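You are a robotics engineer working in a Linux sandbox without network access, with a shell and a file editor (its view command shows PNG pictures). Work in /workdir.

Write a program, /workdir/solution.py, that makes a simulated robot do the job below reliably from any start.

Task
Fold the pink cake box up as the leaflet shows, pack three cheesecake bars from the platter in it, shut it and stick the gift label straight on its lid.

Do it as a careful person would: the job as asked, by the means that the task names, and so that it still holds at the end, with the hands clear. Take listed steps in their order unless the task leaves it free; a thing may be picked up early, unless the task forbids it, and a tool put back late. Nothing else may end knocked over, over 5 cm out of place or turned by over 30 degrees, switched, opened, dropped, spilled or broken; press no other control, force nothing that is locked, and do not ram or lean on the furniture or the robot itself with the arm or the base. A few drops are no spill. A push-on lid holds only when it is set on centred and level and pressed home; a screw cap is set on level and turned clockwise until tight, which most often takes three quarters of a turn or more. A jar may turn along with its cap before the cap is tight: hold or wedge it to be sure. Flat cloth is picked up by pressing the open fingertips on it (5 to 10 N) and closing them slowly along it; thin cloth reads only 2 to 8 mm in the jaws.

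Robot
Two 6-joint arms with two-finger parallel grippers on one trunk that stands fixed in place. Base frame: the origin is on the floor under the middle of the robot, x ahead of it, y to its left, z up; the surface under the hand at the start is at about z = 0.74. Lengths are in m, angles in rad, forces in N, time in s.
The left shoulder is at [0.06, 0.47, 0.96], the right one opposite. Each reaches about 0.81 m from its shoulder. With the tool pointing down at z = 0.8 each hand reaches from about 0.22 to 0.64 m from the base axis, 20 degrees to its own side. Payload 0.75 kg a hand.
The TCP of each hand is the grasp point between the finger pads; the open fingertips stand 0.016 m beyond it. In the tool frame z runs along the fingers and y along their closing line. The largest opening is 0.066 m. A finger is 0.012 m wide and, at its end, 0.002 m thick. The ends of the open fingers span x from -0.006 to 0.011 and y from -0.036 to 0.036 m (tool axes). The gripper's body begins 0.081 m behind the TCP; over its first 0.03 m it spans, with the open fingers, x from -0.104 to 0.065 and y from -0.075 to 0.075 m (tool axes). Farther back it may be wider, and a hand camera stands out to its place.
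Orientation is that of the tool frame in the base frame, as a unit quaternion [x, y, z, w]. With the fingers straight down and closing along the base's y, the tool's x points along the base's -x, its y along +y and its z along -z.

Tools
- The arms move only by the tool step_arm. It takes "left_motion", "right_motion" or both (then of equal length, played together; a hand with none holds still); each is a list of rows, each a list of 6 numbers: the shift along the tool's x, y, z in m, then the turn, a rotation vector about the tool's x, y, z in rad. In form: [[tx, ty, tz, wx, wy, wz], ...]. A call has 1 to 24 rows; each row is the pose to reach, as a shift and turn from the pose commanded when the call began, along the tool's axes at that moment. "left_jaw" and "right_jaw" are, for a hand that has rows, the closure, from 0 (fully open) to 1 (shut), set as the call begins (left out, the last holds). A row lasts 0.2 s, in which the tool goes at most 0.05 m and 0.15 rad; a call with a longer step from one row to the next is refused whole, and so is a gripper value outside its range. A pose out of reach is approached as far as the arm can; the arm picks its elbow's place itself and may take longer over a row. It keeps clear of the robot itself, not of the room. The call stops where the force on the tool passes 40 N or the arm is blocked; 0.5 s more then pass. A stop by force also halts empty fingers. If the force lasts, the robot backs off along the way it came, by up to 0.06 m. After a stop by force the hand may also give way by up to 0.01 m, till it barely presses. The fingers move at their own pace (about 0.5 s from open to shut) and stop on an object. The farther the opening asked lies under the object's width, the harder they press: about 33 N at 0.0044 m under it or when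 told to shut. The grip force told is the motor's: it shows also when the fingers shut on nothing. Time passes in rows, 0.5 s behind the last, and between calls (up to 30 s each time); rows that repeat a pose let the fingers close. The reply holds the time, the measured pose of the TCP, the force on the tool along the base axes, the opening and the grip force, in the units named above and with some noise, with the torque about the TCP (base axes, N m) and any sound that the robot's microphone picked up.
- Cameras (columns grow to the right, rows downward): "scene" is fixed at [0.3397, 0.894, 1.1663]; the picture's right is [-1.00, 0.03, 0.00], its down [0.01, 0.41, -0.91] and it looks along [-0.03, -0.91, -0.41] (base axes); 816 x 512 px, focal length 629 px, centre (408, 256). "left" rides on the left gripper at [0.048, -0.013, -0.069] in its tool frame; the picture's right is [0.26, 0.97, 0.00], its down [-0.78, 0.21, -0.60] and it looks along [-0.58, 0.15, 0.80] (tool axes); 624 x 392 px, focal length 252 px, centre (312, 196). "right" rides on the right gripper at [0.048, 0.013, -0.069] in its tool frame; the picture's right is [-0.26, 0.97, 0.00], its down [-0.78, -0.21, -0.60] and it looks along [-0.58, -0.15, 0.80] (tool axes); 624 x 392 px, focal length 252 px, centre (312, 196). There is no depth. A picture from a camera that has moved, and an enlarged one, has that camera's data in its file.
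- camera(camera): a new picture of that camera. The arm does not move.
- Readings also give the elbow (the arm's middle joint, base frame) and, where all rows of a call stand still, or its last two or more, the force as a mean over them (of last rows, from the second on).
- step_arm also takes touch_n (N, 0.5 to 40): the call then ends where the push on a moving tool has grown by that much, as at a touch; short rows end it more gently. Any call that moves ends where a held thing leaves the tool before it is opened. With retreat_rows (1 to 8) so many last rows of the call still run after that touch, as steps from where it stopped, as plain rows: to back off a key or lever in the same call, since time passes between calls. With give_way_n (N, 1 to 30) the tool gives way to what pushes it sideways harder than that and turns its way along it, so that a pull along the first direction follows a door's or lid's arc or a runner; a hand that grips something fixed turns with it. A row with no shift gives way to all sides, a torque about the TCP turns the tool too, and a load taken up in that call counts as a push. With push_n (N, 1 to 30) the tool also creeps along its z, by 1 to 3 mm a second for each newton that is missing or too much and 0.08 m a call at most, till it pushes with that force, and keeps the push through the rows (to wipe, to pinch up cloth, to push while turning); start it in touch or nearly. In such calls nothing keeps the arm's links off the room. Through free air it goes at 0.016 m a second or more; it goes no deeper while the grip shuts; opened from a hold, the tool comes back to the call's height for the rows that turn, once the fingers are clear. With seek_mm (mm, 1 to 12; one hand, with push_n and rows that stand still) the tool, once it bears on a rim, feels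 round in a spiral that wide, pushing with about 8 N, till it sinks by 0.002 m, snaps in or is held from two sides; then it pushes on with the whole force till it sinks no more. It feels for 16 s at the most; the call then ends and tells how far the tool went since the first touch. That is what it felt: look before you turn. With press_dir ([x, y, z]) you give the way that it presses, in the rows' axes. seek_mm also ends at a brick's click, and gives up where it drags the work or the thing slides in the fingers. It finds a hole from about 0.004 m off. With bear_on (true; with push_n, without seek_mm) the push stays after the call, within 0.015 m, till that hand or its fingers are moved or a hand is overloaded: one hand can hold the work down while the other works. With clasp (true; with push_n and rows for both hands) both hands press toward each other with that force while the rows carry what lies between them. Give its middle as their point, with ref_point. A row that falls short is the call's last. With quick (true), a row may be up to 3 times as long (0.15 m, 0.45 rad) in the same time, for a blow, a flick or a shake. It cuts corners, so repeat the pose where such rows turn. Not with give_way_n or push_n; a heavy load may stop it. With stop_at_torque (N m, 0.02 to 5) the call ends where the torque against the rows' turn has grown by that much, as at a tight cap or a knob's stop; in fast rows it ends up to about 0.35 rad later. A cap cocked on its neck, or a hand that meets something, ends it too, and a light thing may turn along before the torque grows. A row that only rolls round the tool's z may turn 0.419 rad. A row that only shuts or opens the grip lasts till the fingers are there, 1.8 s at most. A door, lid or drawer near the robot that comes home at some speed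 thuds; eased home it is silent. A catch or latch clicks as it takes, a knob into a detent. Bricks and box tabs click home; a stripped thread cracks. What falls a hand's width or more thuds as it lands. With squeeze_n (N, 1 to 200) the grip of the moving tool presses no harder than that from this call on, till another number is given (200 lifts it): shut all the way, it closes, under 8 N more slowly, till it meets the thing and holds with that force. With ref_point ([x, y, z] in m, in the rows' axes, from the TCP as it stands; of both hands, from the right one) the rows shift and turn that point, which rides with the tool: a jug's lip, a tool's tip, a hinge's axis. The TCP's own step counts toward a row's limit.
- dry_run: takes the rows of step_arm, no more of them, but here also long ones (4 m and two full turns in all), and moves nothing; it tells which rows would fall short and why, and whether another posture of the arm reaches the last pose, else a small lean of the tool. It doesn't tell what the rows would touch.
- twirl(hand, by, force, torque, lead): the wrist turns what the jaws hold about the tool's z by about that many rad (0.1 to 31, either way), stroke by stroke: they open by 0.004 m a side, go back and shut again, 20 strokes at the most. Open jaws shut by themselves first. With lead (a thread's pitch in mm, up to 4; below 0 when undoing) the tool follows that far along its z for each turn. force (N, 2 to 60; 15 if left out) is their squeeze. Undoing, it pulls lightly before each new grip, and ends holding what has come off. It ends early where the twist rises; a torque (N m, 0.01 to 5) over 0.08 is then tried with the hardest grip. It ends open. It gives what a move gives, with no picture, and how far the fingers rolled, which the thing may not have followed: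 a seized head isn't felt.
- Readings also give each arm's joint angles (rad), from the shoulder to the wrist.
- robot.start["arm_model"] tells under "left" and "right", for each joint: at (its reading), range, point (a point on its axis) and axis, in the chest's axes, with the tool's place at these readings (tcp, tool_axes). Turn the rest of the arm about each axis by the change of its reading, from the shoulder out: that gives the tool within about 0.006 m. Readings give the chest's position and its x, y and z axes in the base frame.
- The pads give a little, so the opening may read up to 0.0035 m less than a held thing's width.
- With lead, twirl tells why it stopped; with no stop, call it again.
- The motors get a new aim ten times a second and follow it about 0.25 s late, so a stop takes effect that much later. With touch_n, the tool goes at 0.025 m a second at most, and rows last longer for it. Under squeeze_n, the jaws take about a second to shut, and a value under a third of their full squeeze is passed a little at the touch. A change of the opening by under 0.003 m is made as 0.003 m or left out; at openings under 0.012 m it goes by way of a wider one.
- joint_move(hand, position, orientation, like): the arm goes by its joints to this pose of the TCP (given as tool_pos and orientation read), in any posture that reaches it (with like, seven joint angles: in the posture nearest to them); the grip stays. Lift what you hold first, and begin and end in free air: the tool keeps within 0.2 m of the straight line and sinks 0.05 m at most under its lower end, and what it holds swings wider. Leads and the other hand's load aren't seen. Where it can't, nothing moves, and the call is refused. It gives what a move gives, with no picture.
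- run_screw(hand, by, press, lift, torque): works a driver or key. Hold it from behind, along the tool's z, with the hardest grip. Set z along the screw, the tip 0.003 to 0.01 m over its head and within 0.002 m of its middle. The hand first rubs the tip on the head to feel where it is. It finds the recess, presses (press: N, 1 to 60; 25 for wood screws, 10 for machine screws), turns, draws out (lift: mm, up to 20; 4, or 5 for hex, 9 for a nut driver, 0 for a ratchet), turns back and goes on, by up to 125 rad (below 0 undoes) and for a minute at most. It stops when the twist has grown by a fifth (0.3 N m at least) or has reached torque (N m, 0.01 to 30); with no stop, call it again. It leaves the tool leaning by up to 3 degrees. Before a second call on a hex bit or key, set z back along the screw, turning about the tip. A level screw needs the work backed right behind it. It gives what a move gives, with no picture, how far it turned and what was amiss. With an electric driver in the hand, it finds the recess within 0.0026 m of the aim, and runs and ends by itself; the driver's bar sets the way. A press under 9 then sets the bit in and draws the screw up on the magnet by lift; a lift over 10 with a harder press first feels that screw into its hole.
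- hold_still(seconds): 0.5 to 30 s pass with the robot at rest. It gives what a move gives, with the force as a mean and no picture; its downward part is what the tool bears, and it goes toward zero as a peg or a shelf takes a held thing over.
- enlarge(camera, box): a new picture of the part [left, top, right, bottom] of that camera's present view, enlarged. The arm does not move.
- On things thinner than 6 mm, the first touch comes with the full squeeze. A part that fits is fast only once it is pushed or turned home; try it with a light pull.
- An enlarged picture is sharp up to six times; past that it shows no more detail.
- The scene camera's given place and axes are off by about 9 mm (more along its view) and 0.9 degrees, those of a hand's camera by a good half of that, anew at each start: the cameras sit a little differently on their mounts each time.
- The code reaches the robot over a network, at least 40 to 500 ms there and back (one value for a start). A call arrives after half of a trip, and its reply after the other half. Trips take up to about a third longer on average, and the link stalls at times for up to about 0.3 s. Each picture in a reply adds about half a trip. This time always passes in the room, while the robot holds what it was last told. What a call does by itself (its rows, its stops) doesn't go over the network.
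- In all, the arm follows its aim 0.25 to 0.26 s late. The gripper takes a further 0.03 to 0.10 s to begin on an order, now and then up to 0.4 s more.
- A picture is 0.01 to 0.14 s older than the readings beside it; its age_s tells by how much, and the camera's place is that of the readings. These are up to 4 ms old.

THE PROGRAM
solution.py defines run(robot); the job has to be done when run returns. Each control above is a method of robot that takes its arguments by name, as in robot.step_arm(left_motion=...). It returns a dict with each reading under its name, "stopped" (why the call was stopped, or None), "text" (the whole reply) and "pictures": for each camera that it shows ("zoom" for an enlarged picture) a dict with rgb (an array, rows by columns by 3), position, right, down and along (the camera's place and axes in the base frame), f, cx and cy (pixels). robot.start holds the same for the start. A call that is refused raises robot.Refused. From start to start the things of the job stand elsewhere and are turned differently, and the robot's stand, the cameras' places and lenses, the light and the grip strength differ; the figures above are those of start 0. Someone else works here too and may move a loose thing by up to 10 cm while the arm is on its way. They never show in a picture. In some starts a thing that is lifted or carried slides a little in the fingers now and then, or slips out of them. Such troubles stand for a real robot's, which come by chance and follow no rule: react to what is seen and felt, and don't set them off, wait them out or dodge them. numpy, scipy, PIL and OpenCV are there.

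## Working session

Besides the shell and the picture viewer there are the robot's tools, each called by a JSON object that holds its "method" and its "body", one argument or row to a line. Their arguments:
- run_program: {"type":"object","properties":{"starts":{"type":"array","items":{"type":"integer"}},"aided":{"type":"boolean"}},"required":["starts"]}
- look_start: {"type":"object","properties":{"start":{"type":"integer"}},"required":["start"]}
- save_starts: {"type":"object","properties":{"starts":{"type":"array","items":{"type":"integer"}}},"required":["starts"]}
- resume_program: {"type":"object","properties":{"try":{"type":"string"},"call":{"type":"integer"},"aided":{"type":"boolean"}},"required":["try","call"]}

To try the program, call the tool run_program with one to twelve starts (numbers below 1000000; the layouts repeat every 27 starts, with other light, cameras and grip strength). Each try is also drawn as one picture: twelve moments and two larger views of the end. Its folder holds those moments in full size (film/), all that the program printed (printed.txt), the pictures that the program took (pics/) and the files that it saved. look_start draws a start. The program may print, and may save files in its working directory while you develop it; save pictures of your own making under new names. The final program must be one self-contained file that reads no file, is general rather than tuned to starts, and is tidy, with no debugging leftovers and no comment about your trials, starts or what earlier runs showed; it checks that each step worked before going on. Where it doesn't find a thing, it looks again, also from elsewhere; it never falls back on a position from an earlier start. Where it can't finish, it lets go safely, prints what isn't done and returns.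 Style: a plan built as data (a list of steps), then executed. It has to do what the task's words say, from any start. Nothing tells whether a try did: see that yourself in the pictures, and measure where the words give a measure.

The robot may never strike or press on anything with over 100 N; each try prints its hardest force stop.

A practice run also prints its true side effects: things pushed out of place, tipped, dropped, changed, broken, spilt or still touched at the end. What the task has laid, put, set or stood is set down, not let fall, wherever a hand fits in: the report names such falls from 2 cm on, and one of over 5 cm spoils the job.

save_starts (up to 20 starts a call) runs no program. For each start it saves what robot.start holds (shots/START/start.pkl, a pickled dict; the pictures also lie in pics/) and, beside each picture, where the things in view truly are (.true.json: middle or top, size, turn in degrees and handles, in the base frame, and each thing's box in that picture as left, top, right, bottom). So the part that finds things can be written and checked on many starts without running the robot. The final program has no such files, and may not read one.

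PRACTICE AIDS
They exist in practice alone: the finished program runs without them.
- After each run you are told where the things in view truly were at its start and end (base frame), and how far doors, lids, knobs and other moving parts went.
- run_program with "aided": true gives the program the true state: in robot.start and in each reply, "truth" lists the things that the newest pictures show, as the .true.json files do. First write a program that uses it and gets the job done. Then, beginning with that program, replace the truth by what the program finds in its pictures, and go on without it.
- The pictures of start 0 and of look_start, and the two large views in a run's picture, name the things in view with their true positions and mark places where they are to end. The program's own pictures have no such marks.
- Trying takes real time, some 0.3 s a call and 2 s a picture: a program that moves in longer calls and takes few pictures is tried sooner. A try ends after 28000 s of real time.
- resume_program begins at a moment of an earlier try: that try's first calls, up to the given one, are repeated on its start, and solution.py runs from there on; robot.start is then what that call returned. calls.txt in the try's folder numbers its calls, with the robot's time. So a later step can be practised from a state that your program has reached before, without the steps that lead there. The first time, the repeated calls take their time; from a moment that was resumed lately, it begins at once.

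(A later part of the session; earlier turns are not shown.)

View /tmp/m.png

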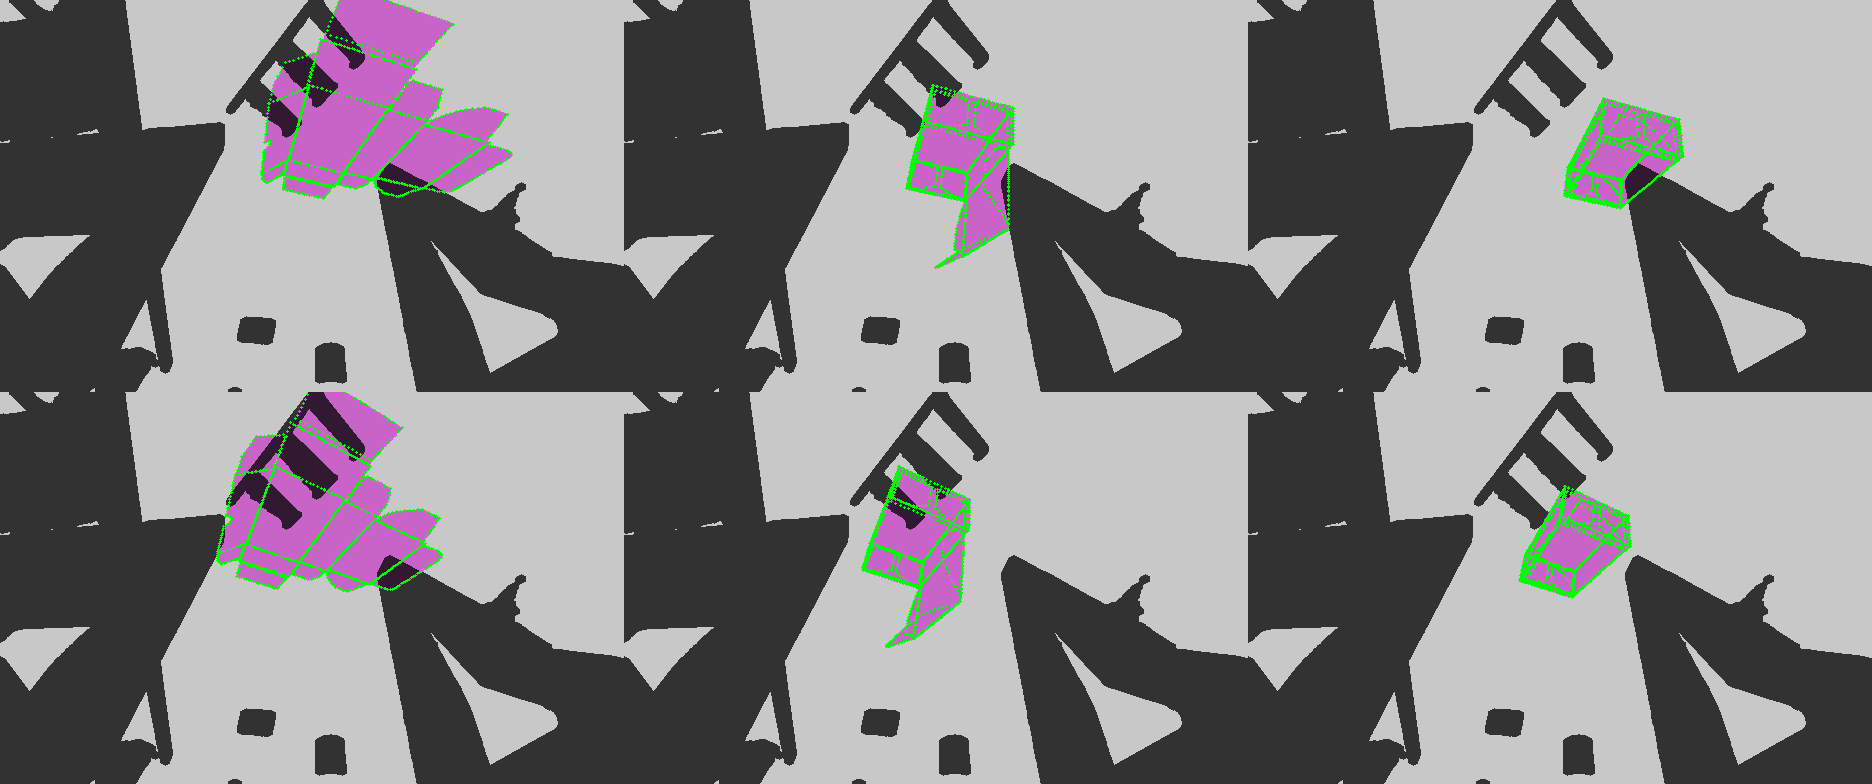

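```bash
cd /workdir; ls; wc -l src/*.py; cat mk.sh; cat devcfg.py
```

```text
chk.py
ck
dev
devcfg.py
final.py
lay.py
mk.sh
mont.py
pics
runs
shots
solution.py
src
start0
tr.sh
   133 src/a_kin.py
   190 src/b_arm.py
   130 src/c_model.py
   224 src/d_sight.py
   114 src/dev.py
    98 src/e_things.py
   423 src/exp.py
   100 src/f_room.py
   228 src/g_bench.py
   443 src/h_job.py
    85 src/i_plan.py
  2168 total
cd /workdir && cat src/[a-i]_*.py > final.py && if [ "$1" = final ]; then cp final.py solution.py; else cat final.py src/dev.py > solution.py; fi && python3 -c "import solution"
STOP = 13; LIMIT = 4500; PEEK = ['latch_side']; HOOK = 'global TRIES; TRIES = 1'
```

```bash
cd /workdir; cat src/a_kin.py src/b_arm.py
```

```text
import re
from collections import namedtuple

import cv2
import numpy as np
from scipy.ndimage import gaussian_filter1d, maximum_filter, minimum_filter
from scipy.spatial.transform import Rotation

MM = 0.001
UP = np.array([0.0, 0.0, 1.0])
inv = np.linalg.inv
norm = np.linalg.norm


def unit(v):
    return np.asarray(v, float) / norm(v)


def turn(vector):
    """Rotation matrix of a rotation vector."""
    return cv2.Rodrigues(np.asarray(vector, float))[0]


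def turn_of(R):
    """Rotation vector of a rotation matrix."""
    return Rotation.from_matrix(R).as_rotvec()


def pose(p=(0, 0, 0), R=np.eye(3)):
    T = np.eye(4)
    T[:3, :3], T[:3, 3] = R, p
    return T


def apply(T, points):
    return np.asarray(points, float) @ T[:3, :3].T + T[:3, 3]


def about(point, axis, degrees):
    """The motion that turns about a line."""
    R = turn(np.asarray(axis, float) * np.radians(degrees))
    return pose(np.asarray(point, float) - R @ point, R)


def blend(A, B, t):
    R = A[:3, :3] @ turn(t * turn_of(A[:3, :3].T @ B[:3, :3]))
    return pose(A[:3, 3] + t * (B[:3, 3] - A[:3, 3]), R)


def axes(z, x):
    """Right-handed axes with this z and an x as near as can be to the given one."""
    z = unit(z)
    x = unit(np.asarray(x, float) - z * np.dot(x, z))
    return np.column_stack([x, np.cross(z, x), z])


def cosd(a):
    return np.cos(np.radians(a))


def sind(a):
    return np.sin(np.radians(a))


def wrap(degrees, period=360):
    return (degrees + period / 2) % period - period / 2


JOINTS = [0, 1, 3, 4, 5, 6]


class Chain:
    """Kinematics of one arm."""

    def __init__(self, model, chest):
        self.at = np.array(model['at'])[JOINTS]
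        self.range = np.array(model['range'])[JOINTS]
        self.points = apply(chest, np.array(model['point'])[JOINTS])
        self.axes = np.array([unit(chest[:3, :3] @ model['axis'][j]) for j in JOINTS])
        R = Rotation.from_matrix(np.array(model['tool_axes']).T).as_matrix()
        self.tool = chest @ pose(model['tcp'], R)

    def forward(self, q):
        """Tool pose and Jacobian."""
        T, points, lines = np.eye(4), [], []
        for p, a, angle in zip(self.points, self.axes, q - self.at):
            points.append(apply(T, p))
            lines.append(T[:3, :3] @ a)
            R = turn(a * angle)
            T = T @ pose(p - R @ p, R)
        T = T @ self.tool
        lines = np.array(lines)
        return T, np.vstack([np.cross(lines, T[:3, 3] - points).T, lines.T])

    def fk(self, q):
        return self.forward(q)[0]

    def ik(self, goal, q, free=False):
        """Joint angles near q for a pose, and by how much they miss it."""
        for _ in range(40):
            T, J = self.forward(q)
            miss = np.r_[goal[:3, 3] - T[:3, 3], turn_of(goal[:3, :3] @ T[:3, :3].T)]
            if np.abs(miss).max() < 1e-5:
                break
            step = np.linalg.solve(J.T @ J + 1e-5 * np.eye(6), J.T @ miss)
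            q = q + step * min(1, 0.4 / np.abs(step).max())
            q = q if free else np.clip(q, *self.range.T)
        return q, norm(miss[:3]) + 0.1 * norm(miss[3:])

    def place(self, point, q):
        """The same wrist angles, with the first three joints set to bring the tool to a point."""
        for _ in range(12):
            T, J = self.forward(q)
            A = J[:3, :3]
            q = q + np.r_[np.linalg.solve(A.T @ A + 1e-3 * np.eye(3), A.T @ (point - T[:3, 3])), 0, 0, 0]
        return np.clip(q, *self.range.T)

    def stages(self, start, q_start, end, q_end):
        """Joint angles that take the tool along a line while the wrist goes evenly from one posture to another."""
        count = int(np.ceil(max(norm(end - start) / 0.08, np.abs(q_end - q_start)[3:].max() / 0.5) - 1e-6))
        return [self.place(start + t * (end - start), q_start + t * (q_end - q_start)) for t in np.linspace(0, 1, count + 1)[1:]]

    def posture(self, goal, flipped=False):
        """Joint angles for a pose with the elbow up and the wrist bent down, or else turned over."""
        out = goal[:3, 3] - 0.2 * goal[:3, 2] - self.points[1]
        q = np.array([np.arctan2(out[1], out[0]) * self.axes[0, 2], 0.4, 1.2, 0, 1.4, 0])
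        T, J = self.forward(q)
        level = turn(np.cross(goal[:3, 2], T[:3, 2])) @ goal[:3, 0]
        q[5] = np.arctan2(level @ T[:3, 1], level @ T[:3, 0]) * (J[3:, 5] @ T[:3, 2])
        q = self.ik(goal, q, free=True)[0]
        if flipped:
            q[3:] = q[3] + np.pi, -q[4], q[5] + np.pi
        return self.ik(goal, np.clip(wrap(q, 2 * np.pi), *self.range.T))


TIP = np.array([0.004, 0.0, 0.016])                  # middle of the fingertips, tool frame
STIFFNESS = np.array([80, 250, 220, 70, 103, 12.0])  # of the joints, N m / rad
DEAD_BAND = np.radians([0.3, 0.62, 0.4, 0.12, 0.1, 0.3])
SAG = np.radians([0, 1.8, 1.5, 0, 0, 0])             # per metre of lever


class Trouble(Exception):
    """A step did not go as it should."""


class Arm:
    """One arm. `offset` corrects its joint readings and `lift` its height; `push` is a force that it is to exert."""

    def __init__(self, name, start):
        self.name = name
        chest = pose(start['chest position'], np.array(start['chest axes']).T)
        self.chain = Chain(start['arm_model'][name], chest)
        self.offset, self.bias, self.heading = np.zeros(6), np.zeros(6), np.zeros(6)
        self.lift, self.synced = 0, False
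        self.read(start)
        self.rest()

    def read(self, reply):
        get = lambda key: np.array(reply[f'{self.name}_{key}'])
        self.raw = pose(get('tool_pos'), Rotation.from_quat(get('orientation')).as_matrix())
        self.q = get('joint angles')[JOINTS]
        J, lever = self.levers(self.q)
        torques = J.T @ np.r_[get('ft_force'), get('ft_torque')]
        trust = 1 / (STIFFNESS * DEAD_BAND + 0.1)
        self.force = np.linalg.lstsq(lever.T * trust[:, None], torques * trust, rcond=None)[0]
        self.width = float(get('gripper_width'))

    def levers(self, q):
        """Jacobians of the tool and of the fingertips."""
        T, J = self.chain.forward(q)
        return J, J[:3] + np.cross(J[3:].T, T[:3, :3] @ TIP).T

    def rest(self):
        """Take the place where the arm stands as its command."""
        self.command, self.goal, self.q_goal = self.raw, self.pose, self.q
        self.push = self.pushed = np.zeros(3)

    @property
    def pose(self):
        return pose(UP * self.lift) @ self.chain.fk(self.q + self.offset) @ inv(self.chain.fk(self.q)) @ self.raw

    @property
    def tip(self):
        return apply(self.pose, TIP)

    def lead(self, path):
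        """Commands that lead the soft joints along a path of true poses."""
        q, heading, commands = self.q_goal, self.heading, []
        for T, push in zip(path, np.linspace(self.pushed, self.push, len(path) + 1)[1:]):
            true, miss = self.chain.ik(pose(-UP * self.lift) @ T, q + self.offset)
            if miss > 0.004:
                raise Trouble(f'the {self.name} arm cannot reach {T[:3, 3].round(3)}')
            heading = np.clip(heading + (true - self.offset - q) / np.radians(0.15), -1, 1)
            q = true - self.offset
            J, lever = self.levers(q)
            ahead = heading * DEAD_BAND + SAG * J[2] + lever.T @ push / STIFFNESS
            commands.append(self.chain.fk(q + ahead + self.bias))
        return commands, q, heading


def subdivide(paths, step, angle):
    """Cut paths of equal length into common short rows; their first poses are left out."""
    rows = {arm: [] for arm in paths}
    for legs in zip(*(zip(path, path[1:]) for path in paths.values())):
        size = max(max(norm(B[:3, 3] - A[:3, 3]) / step, norm(turn_of(A[:3, :3].T @ B[:3, :3])) / angle)
                   for A, B in legs)
        count = max(1, int(np.ceil(size - 1e-6)))
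        for arm, (A, B) in zip(paths, legs):
            rows[arm] += [blend(A, B, (i + 1) / count) for i in range(count)]
    return rows


class Robot:
    """Both arms, moved in true poses."""

    def __init__(self, api):
        self.api = api
        self.left, self.right = Arm('left', api.start), Arm('right', api.start)
        self.arms = (self.left, self.right)
        self.heard = ''

    def note(self, reply):
        for arm in self.arms:
            arm.read(reply)
        self.heard += ' '.join(line for line in reply['text'].split('\n') if line.startswith('heard'))
        return reply

    def sync(self, arm, q=None):
        """Make the robot's commanded pose known, where the arm stands or at these joint angles."""
        T, q = (arm.raw, arm.q) if q is None else (arm.chain.fk(q), q)
        self.note(self.api.joint_move(hand=arm.name, position=T[:3, 3].tolist(), like=np.insert(q, 2, 0).tolist(),
                                      orientation=Rotation.from_matrix(T[:3, :3]).as_quat().tolist()))
        arm.rest()
        arm.command, arm.synced = T, True

    def wait(self, seconds):
        self.note(self.api.hold_still(seconds=seconds))

    def play(self, rows, jaws, options):
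        """Send one call of rows; tell how many of them were played and what stopped them."""
        call = dict(options)
        for arm in rows:
            steps = [inv(arm.command) @ T for T in rows[arm]]
            call[arm.name + '_motion'] = [np.r_[T[:3, 3], turn_of(T[:3, :3])].tolist() for T in steps]
            if arm in jaws:
                call[arm.name + '_jaw'] = float(np.clip(1 - jaws[arm] / 66, 0, 1))
        reply = self.note(self.api.step_arm(**call))
        stop = reply['stopped'] or ('out of reach' if 'out of reach' in reply['text'] else None)
        for arm in rows:
            arm.command = arm.raw if stop else rows[arm][-1]
        if reply['stopped']:  # a stop also takes back the command of the idle arm
            for arm in self.arms:
                arm.synced = False
                if arm not in rows:
                    back, arm.command = arm.command, arm.raw
                    self.play(subdivide({arm: [arm.raw, back]}, 0.048, 0.145), {}, {})
        return stop

    def move(self, paths, jaws={}, step=0.03, learn=False, **options):
        """Play paths of equal length together, in rows of at most `step` metres."""
        paths = subdivide({arm: [arm.goal, *path] for arm, path in paths.items()}, step, 0.13)
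        plans = {arm: arm.lead(path) for arm, path in paths.items()}
        rest, slips = {arm: plans[arm][0] for arm in paths}, 0
        while any(rest.values()):
            rows = subdivide({arm: [arm.command, *rest[arm]] for arm in paths}, 0.048, 0.145)
            stop = self.play({arm: rows[arm][:24] for arm in rows}, jaws, options)
            done = 24
            if stop and 'left the tool' in stop and slips < 4:
                done, slips = int(re.search(r'row (\d+)', stop).group(1)) - 1, slips + 1
            elif stop:
                for arm in rows:
                    arm.rest()
                raise Trouble(f'a move fell short: {stop}')
            rest = {arm: rows[arm][done:] for arm in rows}
        for arm, (_, q, heading) in plans.items():
            arm.goal, arm.q_goal, arm.heading, arm.pushed = paths[arm][-1], q, heading, arm.push
            if learn:
                arm.bias += 0.7 * np.clip(q - arm.q, -0.02, 0.02)

    def go(self, arm, *path, jaw=None, push=None, **options):
        """Move one arm; `jaw` is the opening in mm, `push` the force to build up on the way."""
        if push is not None:
            arm.push = push * np.ones(3)
        self.move({arm: list(path)}, {} if jaw is None else {arm: jaw}, **options)

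    def settle(self, arm, *path, **options):
        """Move through free air and take up what the arm falls short by."""
        self.go(arm, *path, learn=True, **options)
        for _ in range(2):
            if norm(arm.tip - apply(arm.goal, TIP)) > 1.5 * MM:
                self.go(arm, arm.goal, learn=True)

    def insist(self, arm, *path, along, most=8, within=1.0, **options):
        """Move against a spring, and push as hard as it takes to get there in one direction."""
        self.go(arm, *path, **options)
        for _ in range(3):
            short = (apply(arm.goal, TIP) - arm.tip) @ along
            if abs(short) < within * MM:
                break
            give = ((along @ arm.levers(arm.q)[1]) ** 2 / STIFFNESS).sum()
            force = arm.push @ along
            self.go(arm, arm.goal, push=arm.push + along * (np.clip(force + 0.8 * short / give, -most, most) - force))

    def swing(self, arm, goal, flipped=False, jaw=None):
        """Go straight to a pose, with any large turn of the wrist made at the higher end, as its ranges allow."""
        q, miss = arm.chain.posture(goal, flipped)
        if miss > 0.004:
            raise Trouble(f'the {arm.name} arm cannot reach {goal[:3, 3].round(3)}')
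        if not arm.synced:
            self.sync(arm)
        here, start, end = arm.q_goal + arm.offset, arm.goal[:3, 3], goal[:3, 3]
        high = start if start[2] > end[2] else end
        if here[4] * q[4] < 0:
            self.go(arm, arm.goal, *map(arm.chain.fk, arm.chain.stages(start, here, high, here)), step=0.04)
            for stage in arm.chain.stages(high, here, high, q):
                self.sync(arm, stage - arm.offset)
            legs = [(high, q, end, q)]
        elif np.abs(q - here)[3:].max() > 0.9:
            legs = [(start, here, high, here), (high, here, high, q), (high, q, end, q)]
        else:
            legs = [(start, here, end, q)]
        path = [arm.chain.fk(stage) for leg in legs for stage in arm.chain.stages(*leg)]
        self.go(arm, *path[:-1], goal, jaw=jaw, step=0.04)
```

```bash
cd /workdir; cat src/c_model.py src/g_bench.py
```

```text
TABLE = 0.74  # height of the table top
CARD = 2.8    # thickness of the card; the box is measured in mm, x to its right and y toward its lid


def both_sides(points):
    return points + [(-x, y) for x, y in points[::-1]]


def blank():
    """Each panel's parent, a point on its crease, the way that it lies from there, and its outline."""
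    panels = {
        'base': (None, (0, 0), (0, 1), both_sides([(93.2, -56.5), (93.2, 56.5)])),
        'front': ('base', (0, -56.5), (0, -1), both_sides([(4, -109), (9, -113), (11, -119.5), (90, -119.5), (90, -56.5)])),
        'back': ('base', (0, 56.5), (0, 1), both_sides([(90, 56.5), (90, 119.5)])),
        'lid': ('back', (0, 119.5), (0, 1), both_sides([(81.8, 119.5), (81.8, 229.1)])),
        'tuck': ('lid', (0, 229.1), (0, 1), both_sides([(77.5, 229.1), (77.5, 266), (75.5, 275), (69, 283), (59, 285.5)])),
    }
    ear = [(90, 59.5), (138, 59.5), (141.5, 63), (141.5, 103), (116, 116), (90, 118)]
    wing = [(81.8, 123), (92, 124), (104, 130.5), (113, 138), (121, 147), (135.5, 169), (135.5, 204), (81.8, 223.5)]
    for side, s in (('left', -1), ('right', 1)):
        for name, parent, crease, outline in (
                ('front ear', 'front', 90, [(x, -y) for x, y in ear]),
                ('back ear', 'back', 90, ear),
                ('wing', 'lid', 81.8, wing),
                ('outer', 'base', 93.2, [(93.2, -57.5), (156.3, -57.5), (156.3, 57.5), (93.2, 57.5)]),
                ('top', f'{side} outer', 156.3, [(156.3, -54), (163.2, -54), (163.2, 54), (156.3, 54)]),
                ('inner', f'{side} top', 163.2, [(163.2, -54), (224, -51), (224, 51), (163.2, 54)])):
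            panels[f'{side} {name}'] = (parent, (s * crease, 0), (s, 0), [(s * x, y) for x, y in outline])
    return panels


def outline_points(outline, spacing):
    """Points round an outline with their directions; the corners get none."""
    points, ways = [], []
    for a, b in zip(np.array(outline, float), np.roll(outline, -1, axis=0)):
        count = max(1, round(norm(b - a) / spacing))
        points += [a + (b - a) * i / count for i in range(count)]
        ways += [(b - a) / max(norm(b - a), 1e-9) * (i > 0) for i in range(count)]
    return np.c_[points, np.full(len(points), CARD / 2)] * MM, np.c_[ways, np.zeros(len(ways))]


PANELS = blank()
CREASES = list(PANELS)[1:]
OUTLINES = {name: outline_points(panel[3], 6) for name, panel in PANELS.items()}
OWNER = np.repeat(np.arange(len(PANELS)), [len(points) for points, _ in OUTLINES.values()])


def carries(crease, name):
    return name is not None and (name == crease or carries(crease, PANELS[name][0]))


def chart():
    """The number of the panel at each millimetre of the blank, or -1; the middle of the base is at (300, 300)."""
    numbers = np.full((600, 600), -1, np.int32)
    for number, panel in enumerate(PANELS.values()):
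        cv2.fillPoly(numbers, [np.round(panel[3]).astype(np.int32) + 300], number)
    return numbers


def cut_edges():
    """Which of the outlines' points lie on a cut edge and not on a crease."""
    points, ways = (np.vstack(part) for part in zip(*OUTLINES.values()))
    x, y, _ = np.round([points / MM + 300 + s * np.cross(ways, UP) for s in (-2, 2)]).astype(int).T
    parents = np.array([-1] + [list(PANELS).index(PANELS[name][0]) for name in CREASES] + [-2])
    a, b = np.sort(CHART[y, x]).T
    return (a < 0) | (a != b) & (parents[b] != a)


CHART = chart()
CUT = cut_edges()
CARRIES = np.array([[carries(crease, name) for crease in CREASES] for name in PANELS])


class Box:
    """Where the box stands and how far each crease is folded, in degrees."""

    def __init__(self, x, y, yaw, angles={}):
        self.place = np.array([x, y, yaw], float)
        self.angles = {name: angles.get(name, 0.0) for name in CREASES}
        self.frame = pose([x, y, TABLE], turn(UP * np.radians(yaw)))

    def changed(self, step):
        """The box with a step added to its place and angles."""
        turns = np.r_[step[3:], np.zeros(len(CREASES))]
        return Box(*self.place + step[:3], {name: self.angles[name] + t for name, t in zip(CREASES, turns)})

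    def folded(self, angles):
        return Box(*self.place, {**self.angles, **angles})

    def frames(self):
        """What takes each panel from the flat blank to its place."""
        frames = {None: self.frame}
        for name, (parent, point, way, _) in PANELS.items():
            frames[name] = frames[parent] @ about(np.array([*point, CARD / 2]) * MM, (way[1], -way[0], 0),
                                                  self.angles.get(name, 0))
        return frames

    def edges(self):
        """Points on the edges of all panels, with the directions of the edges and the panels' normals."""
        frames = self.frames()
        parts = [(apply(frames[name], points), ways @ frames[name][:3, :3].T, np.tile(frames[name][:3, 2], (len(ways), 1)))
                 for name, (points, ways) in OUTLINES.items()]
        return [np.vstack(part) for part in zip(*parts)]

    def hidden(self, points, eye):
        """Which of the points lie behind a panel, as seen from an eye."""
        frames, behind = self.frames(), np.zeros(len(points), bool)
        for number, name in enumerate(PANELS):
            a, b = (apply(inv(frames[name]), p) / MM - (0, 0, CARD / 2) for p in (eye, points))
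            through = (a[2] * b[:, 2] < 0) & (np.abs(b[:, 2]) > CARD)
            x, y, _ = np.clip(a + (b[through] - a) * a[2] / (a[2] - b[through, 2:]) + 300, 0, 599).astype(int).T
            behind[through] |= CHART[y, x] == number
        return behind

    def twists(self):
        """How the box moves with a metre in x and y, a degree of yaw and a degree of each crease."""
        frames = self.frames()
        lines = [twist(self.frame[:3, 3], UP)]
        for name in CREASES:
            _, point, way, _ = PANELS[name]
            T = frames[name]
            lines.append(twist(apply(T, np.array([*point, CARD / 2]) * MM), T[:3, :3] @ (way[1], -way[0], 0)))
        return np.vstack([np.eye(6)[3:5], lines])


def twist(point, axis):
    """A turn of one degree about a line, as rotation vector and velocity at the origin."""
    return np.radians(np.r_[axis, np.cross(point, axis)])


AHEAD = flat(0, 0, TABLE, -90)  # a frame like the box's, with x to the robot's right and y ahead of it
PARK = (250, 295, 230), (27, -2), (-1, 0)
VIEWPOINTS = [PARK, ((330, 380, 330), (25, 0), (-1, 0)), ((230, 260, 340), (10, -10), (-1, 1))]
LOOKOUTS = [((y, 430, 360), (0, 0), (-1, 0)) for y in (450, 540, 630, 360)] + [((450, x, 360), (0, -10), (-0.5, 1)) for x in (260, 400)]
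SURVEY = [((300, 290, 260), (0, -12), (0, 1)), ((160, 360, 280), (6, -38), (-0.3, 1)), ((160, 290, 150), (10, -25), (-0.8, 1)),
          ((240, 330, 160), (40, 0), (-1, 0)), ((220, 460, 180), (12, 10), (-1, -0.7)), ((140, 500, 190), (8, 12), (-0.2, -1)), PARK]
SIDE = {-1: 'left', 1: 'right'}


def hand_pose(frame, s, tip, lean=(0, 0), mount=(0, -1)):
    """A hand with its fingertips at a point (mm), its back leaning toward x and y (degrees) and the mount of its
    camera pointing a way. With s = -1 all is mirrored to the left."""
    mirror = np.array([s, 1, 1])
    R = axes(-mirror * (*np.tan(np.radians(lean)), 1), -mirror * (*mount, 0))
    return frame @ pose(mirror * tip * MM - R @ TIP, R)


def straddle(T, way, width):
    """An open hand with one fingertip where the shut hand has both, and the other one toward a side."""
    return pose(T[:3, 1] * np.sign(T[:3, 1] @ way) * width / 2 * MM) @ T


def on_label(label, y, z, down):
    """A hand that reaches along a label to a point (mm) on or over its middle line, pointing down by an angle."""
    return label @ pose(np.array([0, y, z]) * MM, axes((0, cosd(down), -sind(down)), (1, 0, 0))) @ pose(-TIP)


def raised(T, height):
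    return pose(UP * height * MM) @ T


def drawn_back(T, distance):
    return T @ pose([0, 0, -distance * MM])


class Bench:
    """The robot with what it has seen of the box and the room: looking, holding and dragging."""

    def __init__(self, api):
        self.bot = Robot(api)
        self.cameras = {'scene': Camera('scene'), **{arm.name: Camera(arm.name, arm) for arm in self.bot.arms}}
        self.room = Room()
        self.box, self.views, self.checked = None, [], False
        self.folds = {}  # the angle at which each crease was left

    def hands(self, s):
        """The arm on one side, and the other one."""
        return self.bot.arms[::-s]

    def way(self, x, y):
        return self.box.frame[:3, :3] @ (x, y, 0)

    def on(self, s, *place):
        return hand_pose(self.box.frame, s, *place)

    def where(self, arm, local=TIP):
        """A point of the hand in the box's frame, in mm."""
        return apply(inv(self.box.frame) @ arm.pose, local) / MM

    def view(self, name):
        camera = self.cameras[name]
        return View(camera, self.bot.api.camera(camera=name)['pictures'][name], camera.arm and camera.arm.q)

    def park(self, *sides, place=PARK):
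        for s in sides or (1, -1):
            arm, goal = self.hands(s)[0], hand_pose(AHEAD, s, *place)
            if np.abs(arm.goal - goal).max() > 0.01 or arm.width < 0.06:
                self.bot.swing(arm, goal, jaw=66)

    def withdraw(self):
        """Let go of the card and draw back whichever hand is near it, one that holds it down last."""
        for arm in sorted(self.bot.arms, key=lambda arm: -arm.push[2]):
            try:
                self.bot.sync(arm)
                if arm.tip[2] < TABLE + 0.215:
                    self.bot.go(arm, *[arm.goal] * 3, jaw=66 * (arm.width > MM), squeeze_n=200)
                    self.bot.go(arm, raised(drawn_back(arm.goal, 55), 15), step=0.015)
                    self.bot.go(arm, raised(arm.goal, max(0, 130 - (arm.tip[2] - TABLE) / MM)))
            except (Trouble, self.bot.api.Refused):
                arm.synced = False

    def survey(self):
        """Look at the blank from all round, to learn the errors of arms and cameras, and at what stands near it."""
        self.withdraw()
        views = []
        for place in SURVEY:
            self.bot.move({self.hands(s)[0]: [hand_pose(AHEAD, s, *place)] for s in SIDE}, dict.fromkeys(self.bot.arms, 0), 0.04)
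            views += [self.view(name) for name in SIDE.values()]
        views.append(self.view('scene'))
        box, _, share = calibrate(views[::-1])
        for arm in self.bot.arms:
            arm.goal = arm.chain.fk(arm.q_goal + arm.offset)
        if share < 0.85:
            raise Trouble('the pictures do not agree on the blank')
        foot = find_leaflet(views)
        if foot is None:
            raise Trouble('the leaflet is not in sight')
        self.room.note_leaflet(foot)
        self.seek_bars(box, 3)
        self.seek_label()
        self.box = box

    def seek_bars(self, box, count):
        """The bars outside the box, seen from as many lookouts as it takes."""
        bars = []
        for place in LOOKOUTS:
            self.bot.swing(self.bot.left, hand_pose(AHEAD, -1, *place), jaw=0)
            bars += [bar for bar in find_bars(self.view('left')) if not near(bar, bars) and not near(bar, [box.frame], 0.09)]
            if len(bars) >= count:
                break
        if not bars:
            raise Trouble('no bar is in sight')
        self.room.note_bars(bars)
        return bars

    def seek_label(self):
        for place in LOOKOUTS:
            self.bot.swing(self.bot.right, hand_pose(AHEAD, 1, *place), jaw=66)
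            for label in find_label(self.view('right')):
                self.room.note_label(label)
                return label
        raise Trouble('the label is not in sight')

    def look(self, expected={}, watched=(), likely=True):
        """Park the hands and fit the box to all three pictures, with the expected folds or the former ones.
        Where the pictures can hardly tell those apart, it counts whether the expected ones are likely."""
        guesses = [Box(*self.box.place, {**self.folds, **folds}) for folds in [expected, {}][:1 + bool(expected)]]
        far = [(x, y, yaw) for x in (-0.07, 0, 0.07) for y in (-0.07, 0, 0.07) for yaw in (-25, 0, 25)]
        for place in VIEWPOINTS:
            self.park(place=place)
            self.views = [self.view(name) for name in self.cameras]
            for shifts, enough in (([(0, 0, 0)], 0.7), (far, 0.55)):
                results = [measure(guess, self.views, watched, shifts) for guess in guesses]
                best = np.argmax([result[0] for result in results] + np.array([12 if likely else -12, 0])[:len(results)])
                _, box, share = results[best]
                if share > enough:
                    self.box, self.checked = box, False
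                    self.folds = {**guesses[best].angles, **{name: box.angles[name] for name in watched}}
                    return
        raise Trouble('the box does not look as it should')

    def glance(self, arm):
        """Make sure, just before it is first touched, that the box is where it was."""
        if not self.checked:
            self.checked = True
            box = climb(self.box, [self.view(arm.name), self.view('scene')], (20, 8))[1]
            if norm((box.place - self.box.place) * LEVER) > 0.018:
                raise Trouble('the box has been moved')

    def hover(self, arm, spot, high=90):
        """Bring the shut fingertips from above to just over a spot."""
        height = (apply(spot, TIP)[2] - TABLE) / MM
        self.bot.swing(arm, raised(spot, max(high - height, 45)), jaw=0)
        self.glance(arm)
        self.bot.settle(arm, raised(spot, 12))

    def hold(self, arm, spot, force, high=90):
        """Press the shut fingertips on a spot, and keep them there."""
        bot = self.bot
        self.hover(arm, spot, high)
        bot.go(arm, raised(spot, 2))
        bot.go(arm, arm.goal, arm.goal, push=-force * UP)
        if abs(arm.force[2] - force) > 3:
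            bot.go(arm, arm.goal, push=arm.push + np.clip(arm.force[2] - force, -8, 8) * UP)
        if apply(spot, TIP)[2] < TABLE + 0.005:
            self.note_height(arm, CARD)

    def note_height(self, arm, height):
        """Correct an arm's reading of its height while its fingertips press on a surface at a known one (mm)."""
        error = TABLE + height * MM - arm.tip[2]
        if abs(error) < 0.005 and arm.force[2] > 5:
            arm.lift += error

    def let_go(self, arm, rise=80):
        self.bot.go(arm, arm.goal, push=0)
        self.bot.go(arm, raised(arm.goal, rise))

    def handle(self, s):
        """Where a hand holds one side of the box down once the back wall is up."""
        if self.folds.get(f'{SIDE[s]} outer', 0) < 20:
            return self.on(s, (145, -25, 3), (0, -10), (1, 0))
        if self.folds.get(f'{SIDE[s]} outer', 0) > 78:
            return self.on(s, (87, -20, 68), (35, 0), (1, 0))
        return self.on(s, (50, -22, 3), (4, 0), (1, 0))

    def bring(self, need):
        """Drag the box with both hands till it stands as a step needs it."""
        for _ in range(8):
            goal = self.room.station(self.box, need)
            if goal is None:
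                return
            route = self.room.route(self.box, goal)
            if self.box.angles['back'] < 30:
                spots, count = self.room.grips(self.box, route)
                if count < 2:
                    raise Trouble('the hands find no hold on the blank')
                tips = [apply(inv(AHEAD) @ self.box.frame, np.r_[spot[:2], 3] * MM) / MM for spot in spots]
                self.drag([hand_pose(AHEAD, 1, tip, (0, 0), (0, 1)) for tip in tips], route[:count])
            else:
                self.drag([self.handle(s) for s in SIDE], route)
            self.look()
        raise Trouble('the box does not get to its place')

    def drag(self, spots, route, force=9):
        bot = self.bot
        for arm, spot in zip(bot.arms, spots):
            self.hold(arm, spot, force)
        grips = {arm: apply(inv(route[0]) @ arm.goal, TIP) for arm in bot.arms}
        for first in range(1, len(route), 2):
            paths = {}
            for arm, grip in grips.items():
                ways = [apply(frame, grip) - apply(arm.goal, TIP) for frame in route[first:first + 2]]
                paths[arm] = [pose(way) @ arm.goal for way in ways]
                arm.push = 0.5 * force * ways[-1] / max(norm(ways[-1]), 0.005) + UP * (arm.push[2] + 0.5 * (arm.force[2] - force))
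            bot.move(paths, step=0.008)
        for arm in bot.arms:
            arm.push = np.zeros(3)
        for rise in (10, 70):
            bot.move({arm: [raised(arm.goal, rise)] for arm in bot.arms})
        self.box = Box(*route[-1][:2, 3], yaw_of(route[-1]), self.box.angles)

    def pinch(self, arm, least=0.8, most=5):
        """Shut the jaws on the card, and check by their opening (mm) that they have it."""
        self.bot.go(arm, *[arm.goal] * 5, jaw=0, squeeze_n=200)
        if not least < arm.width / MM < most:
            raise Trouble(f'the {arm.name} hand missed the card: its jaws read {arm.width / MM:.1f} mm')
```

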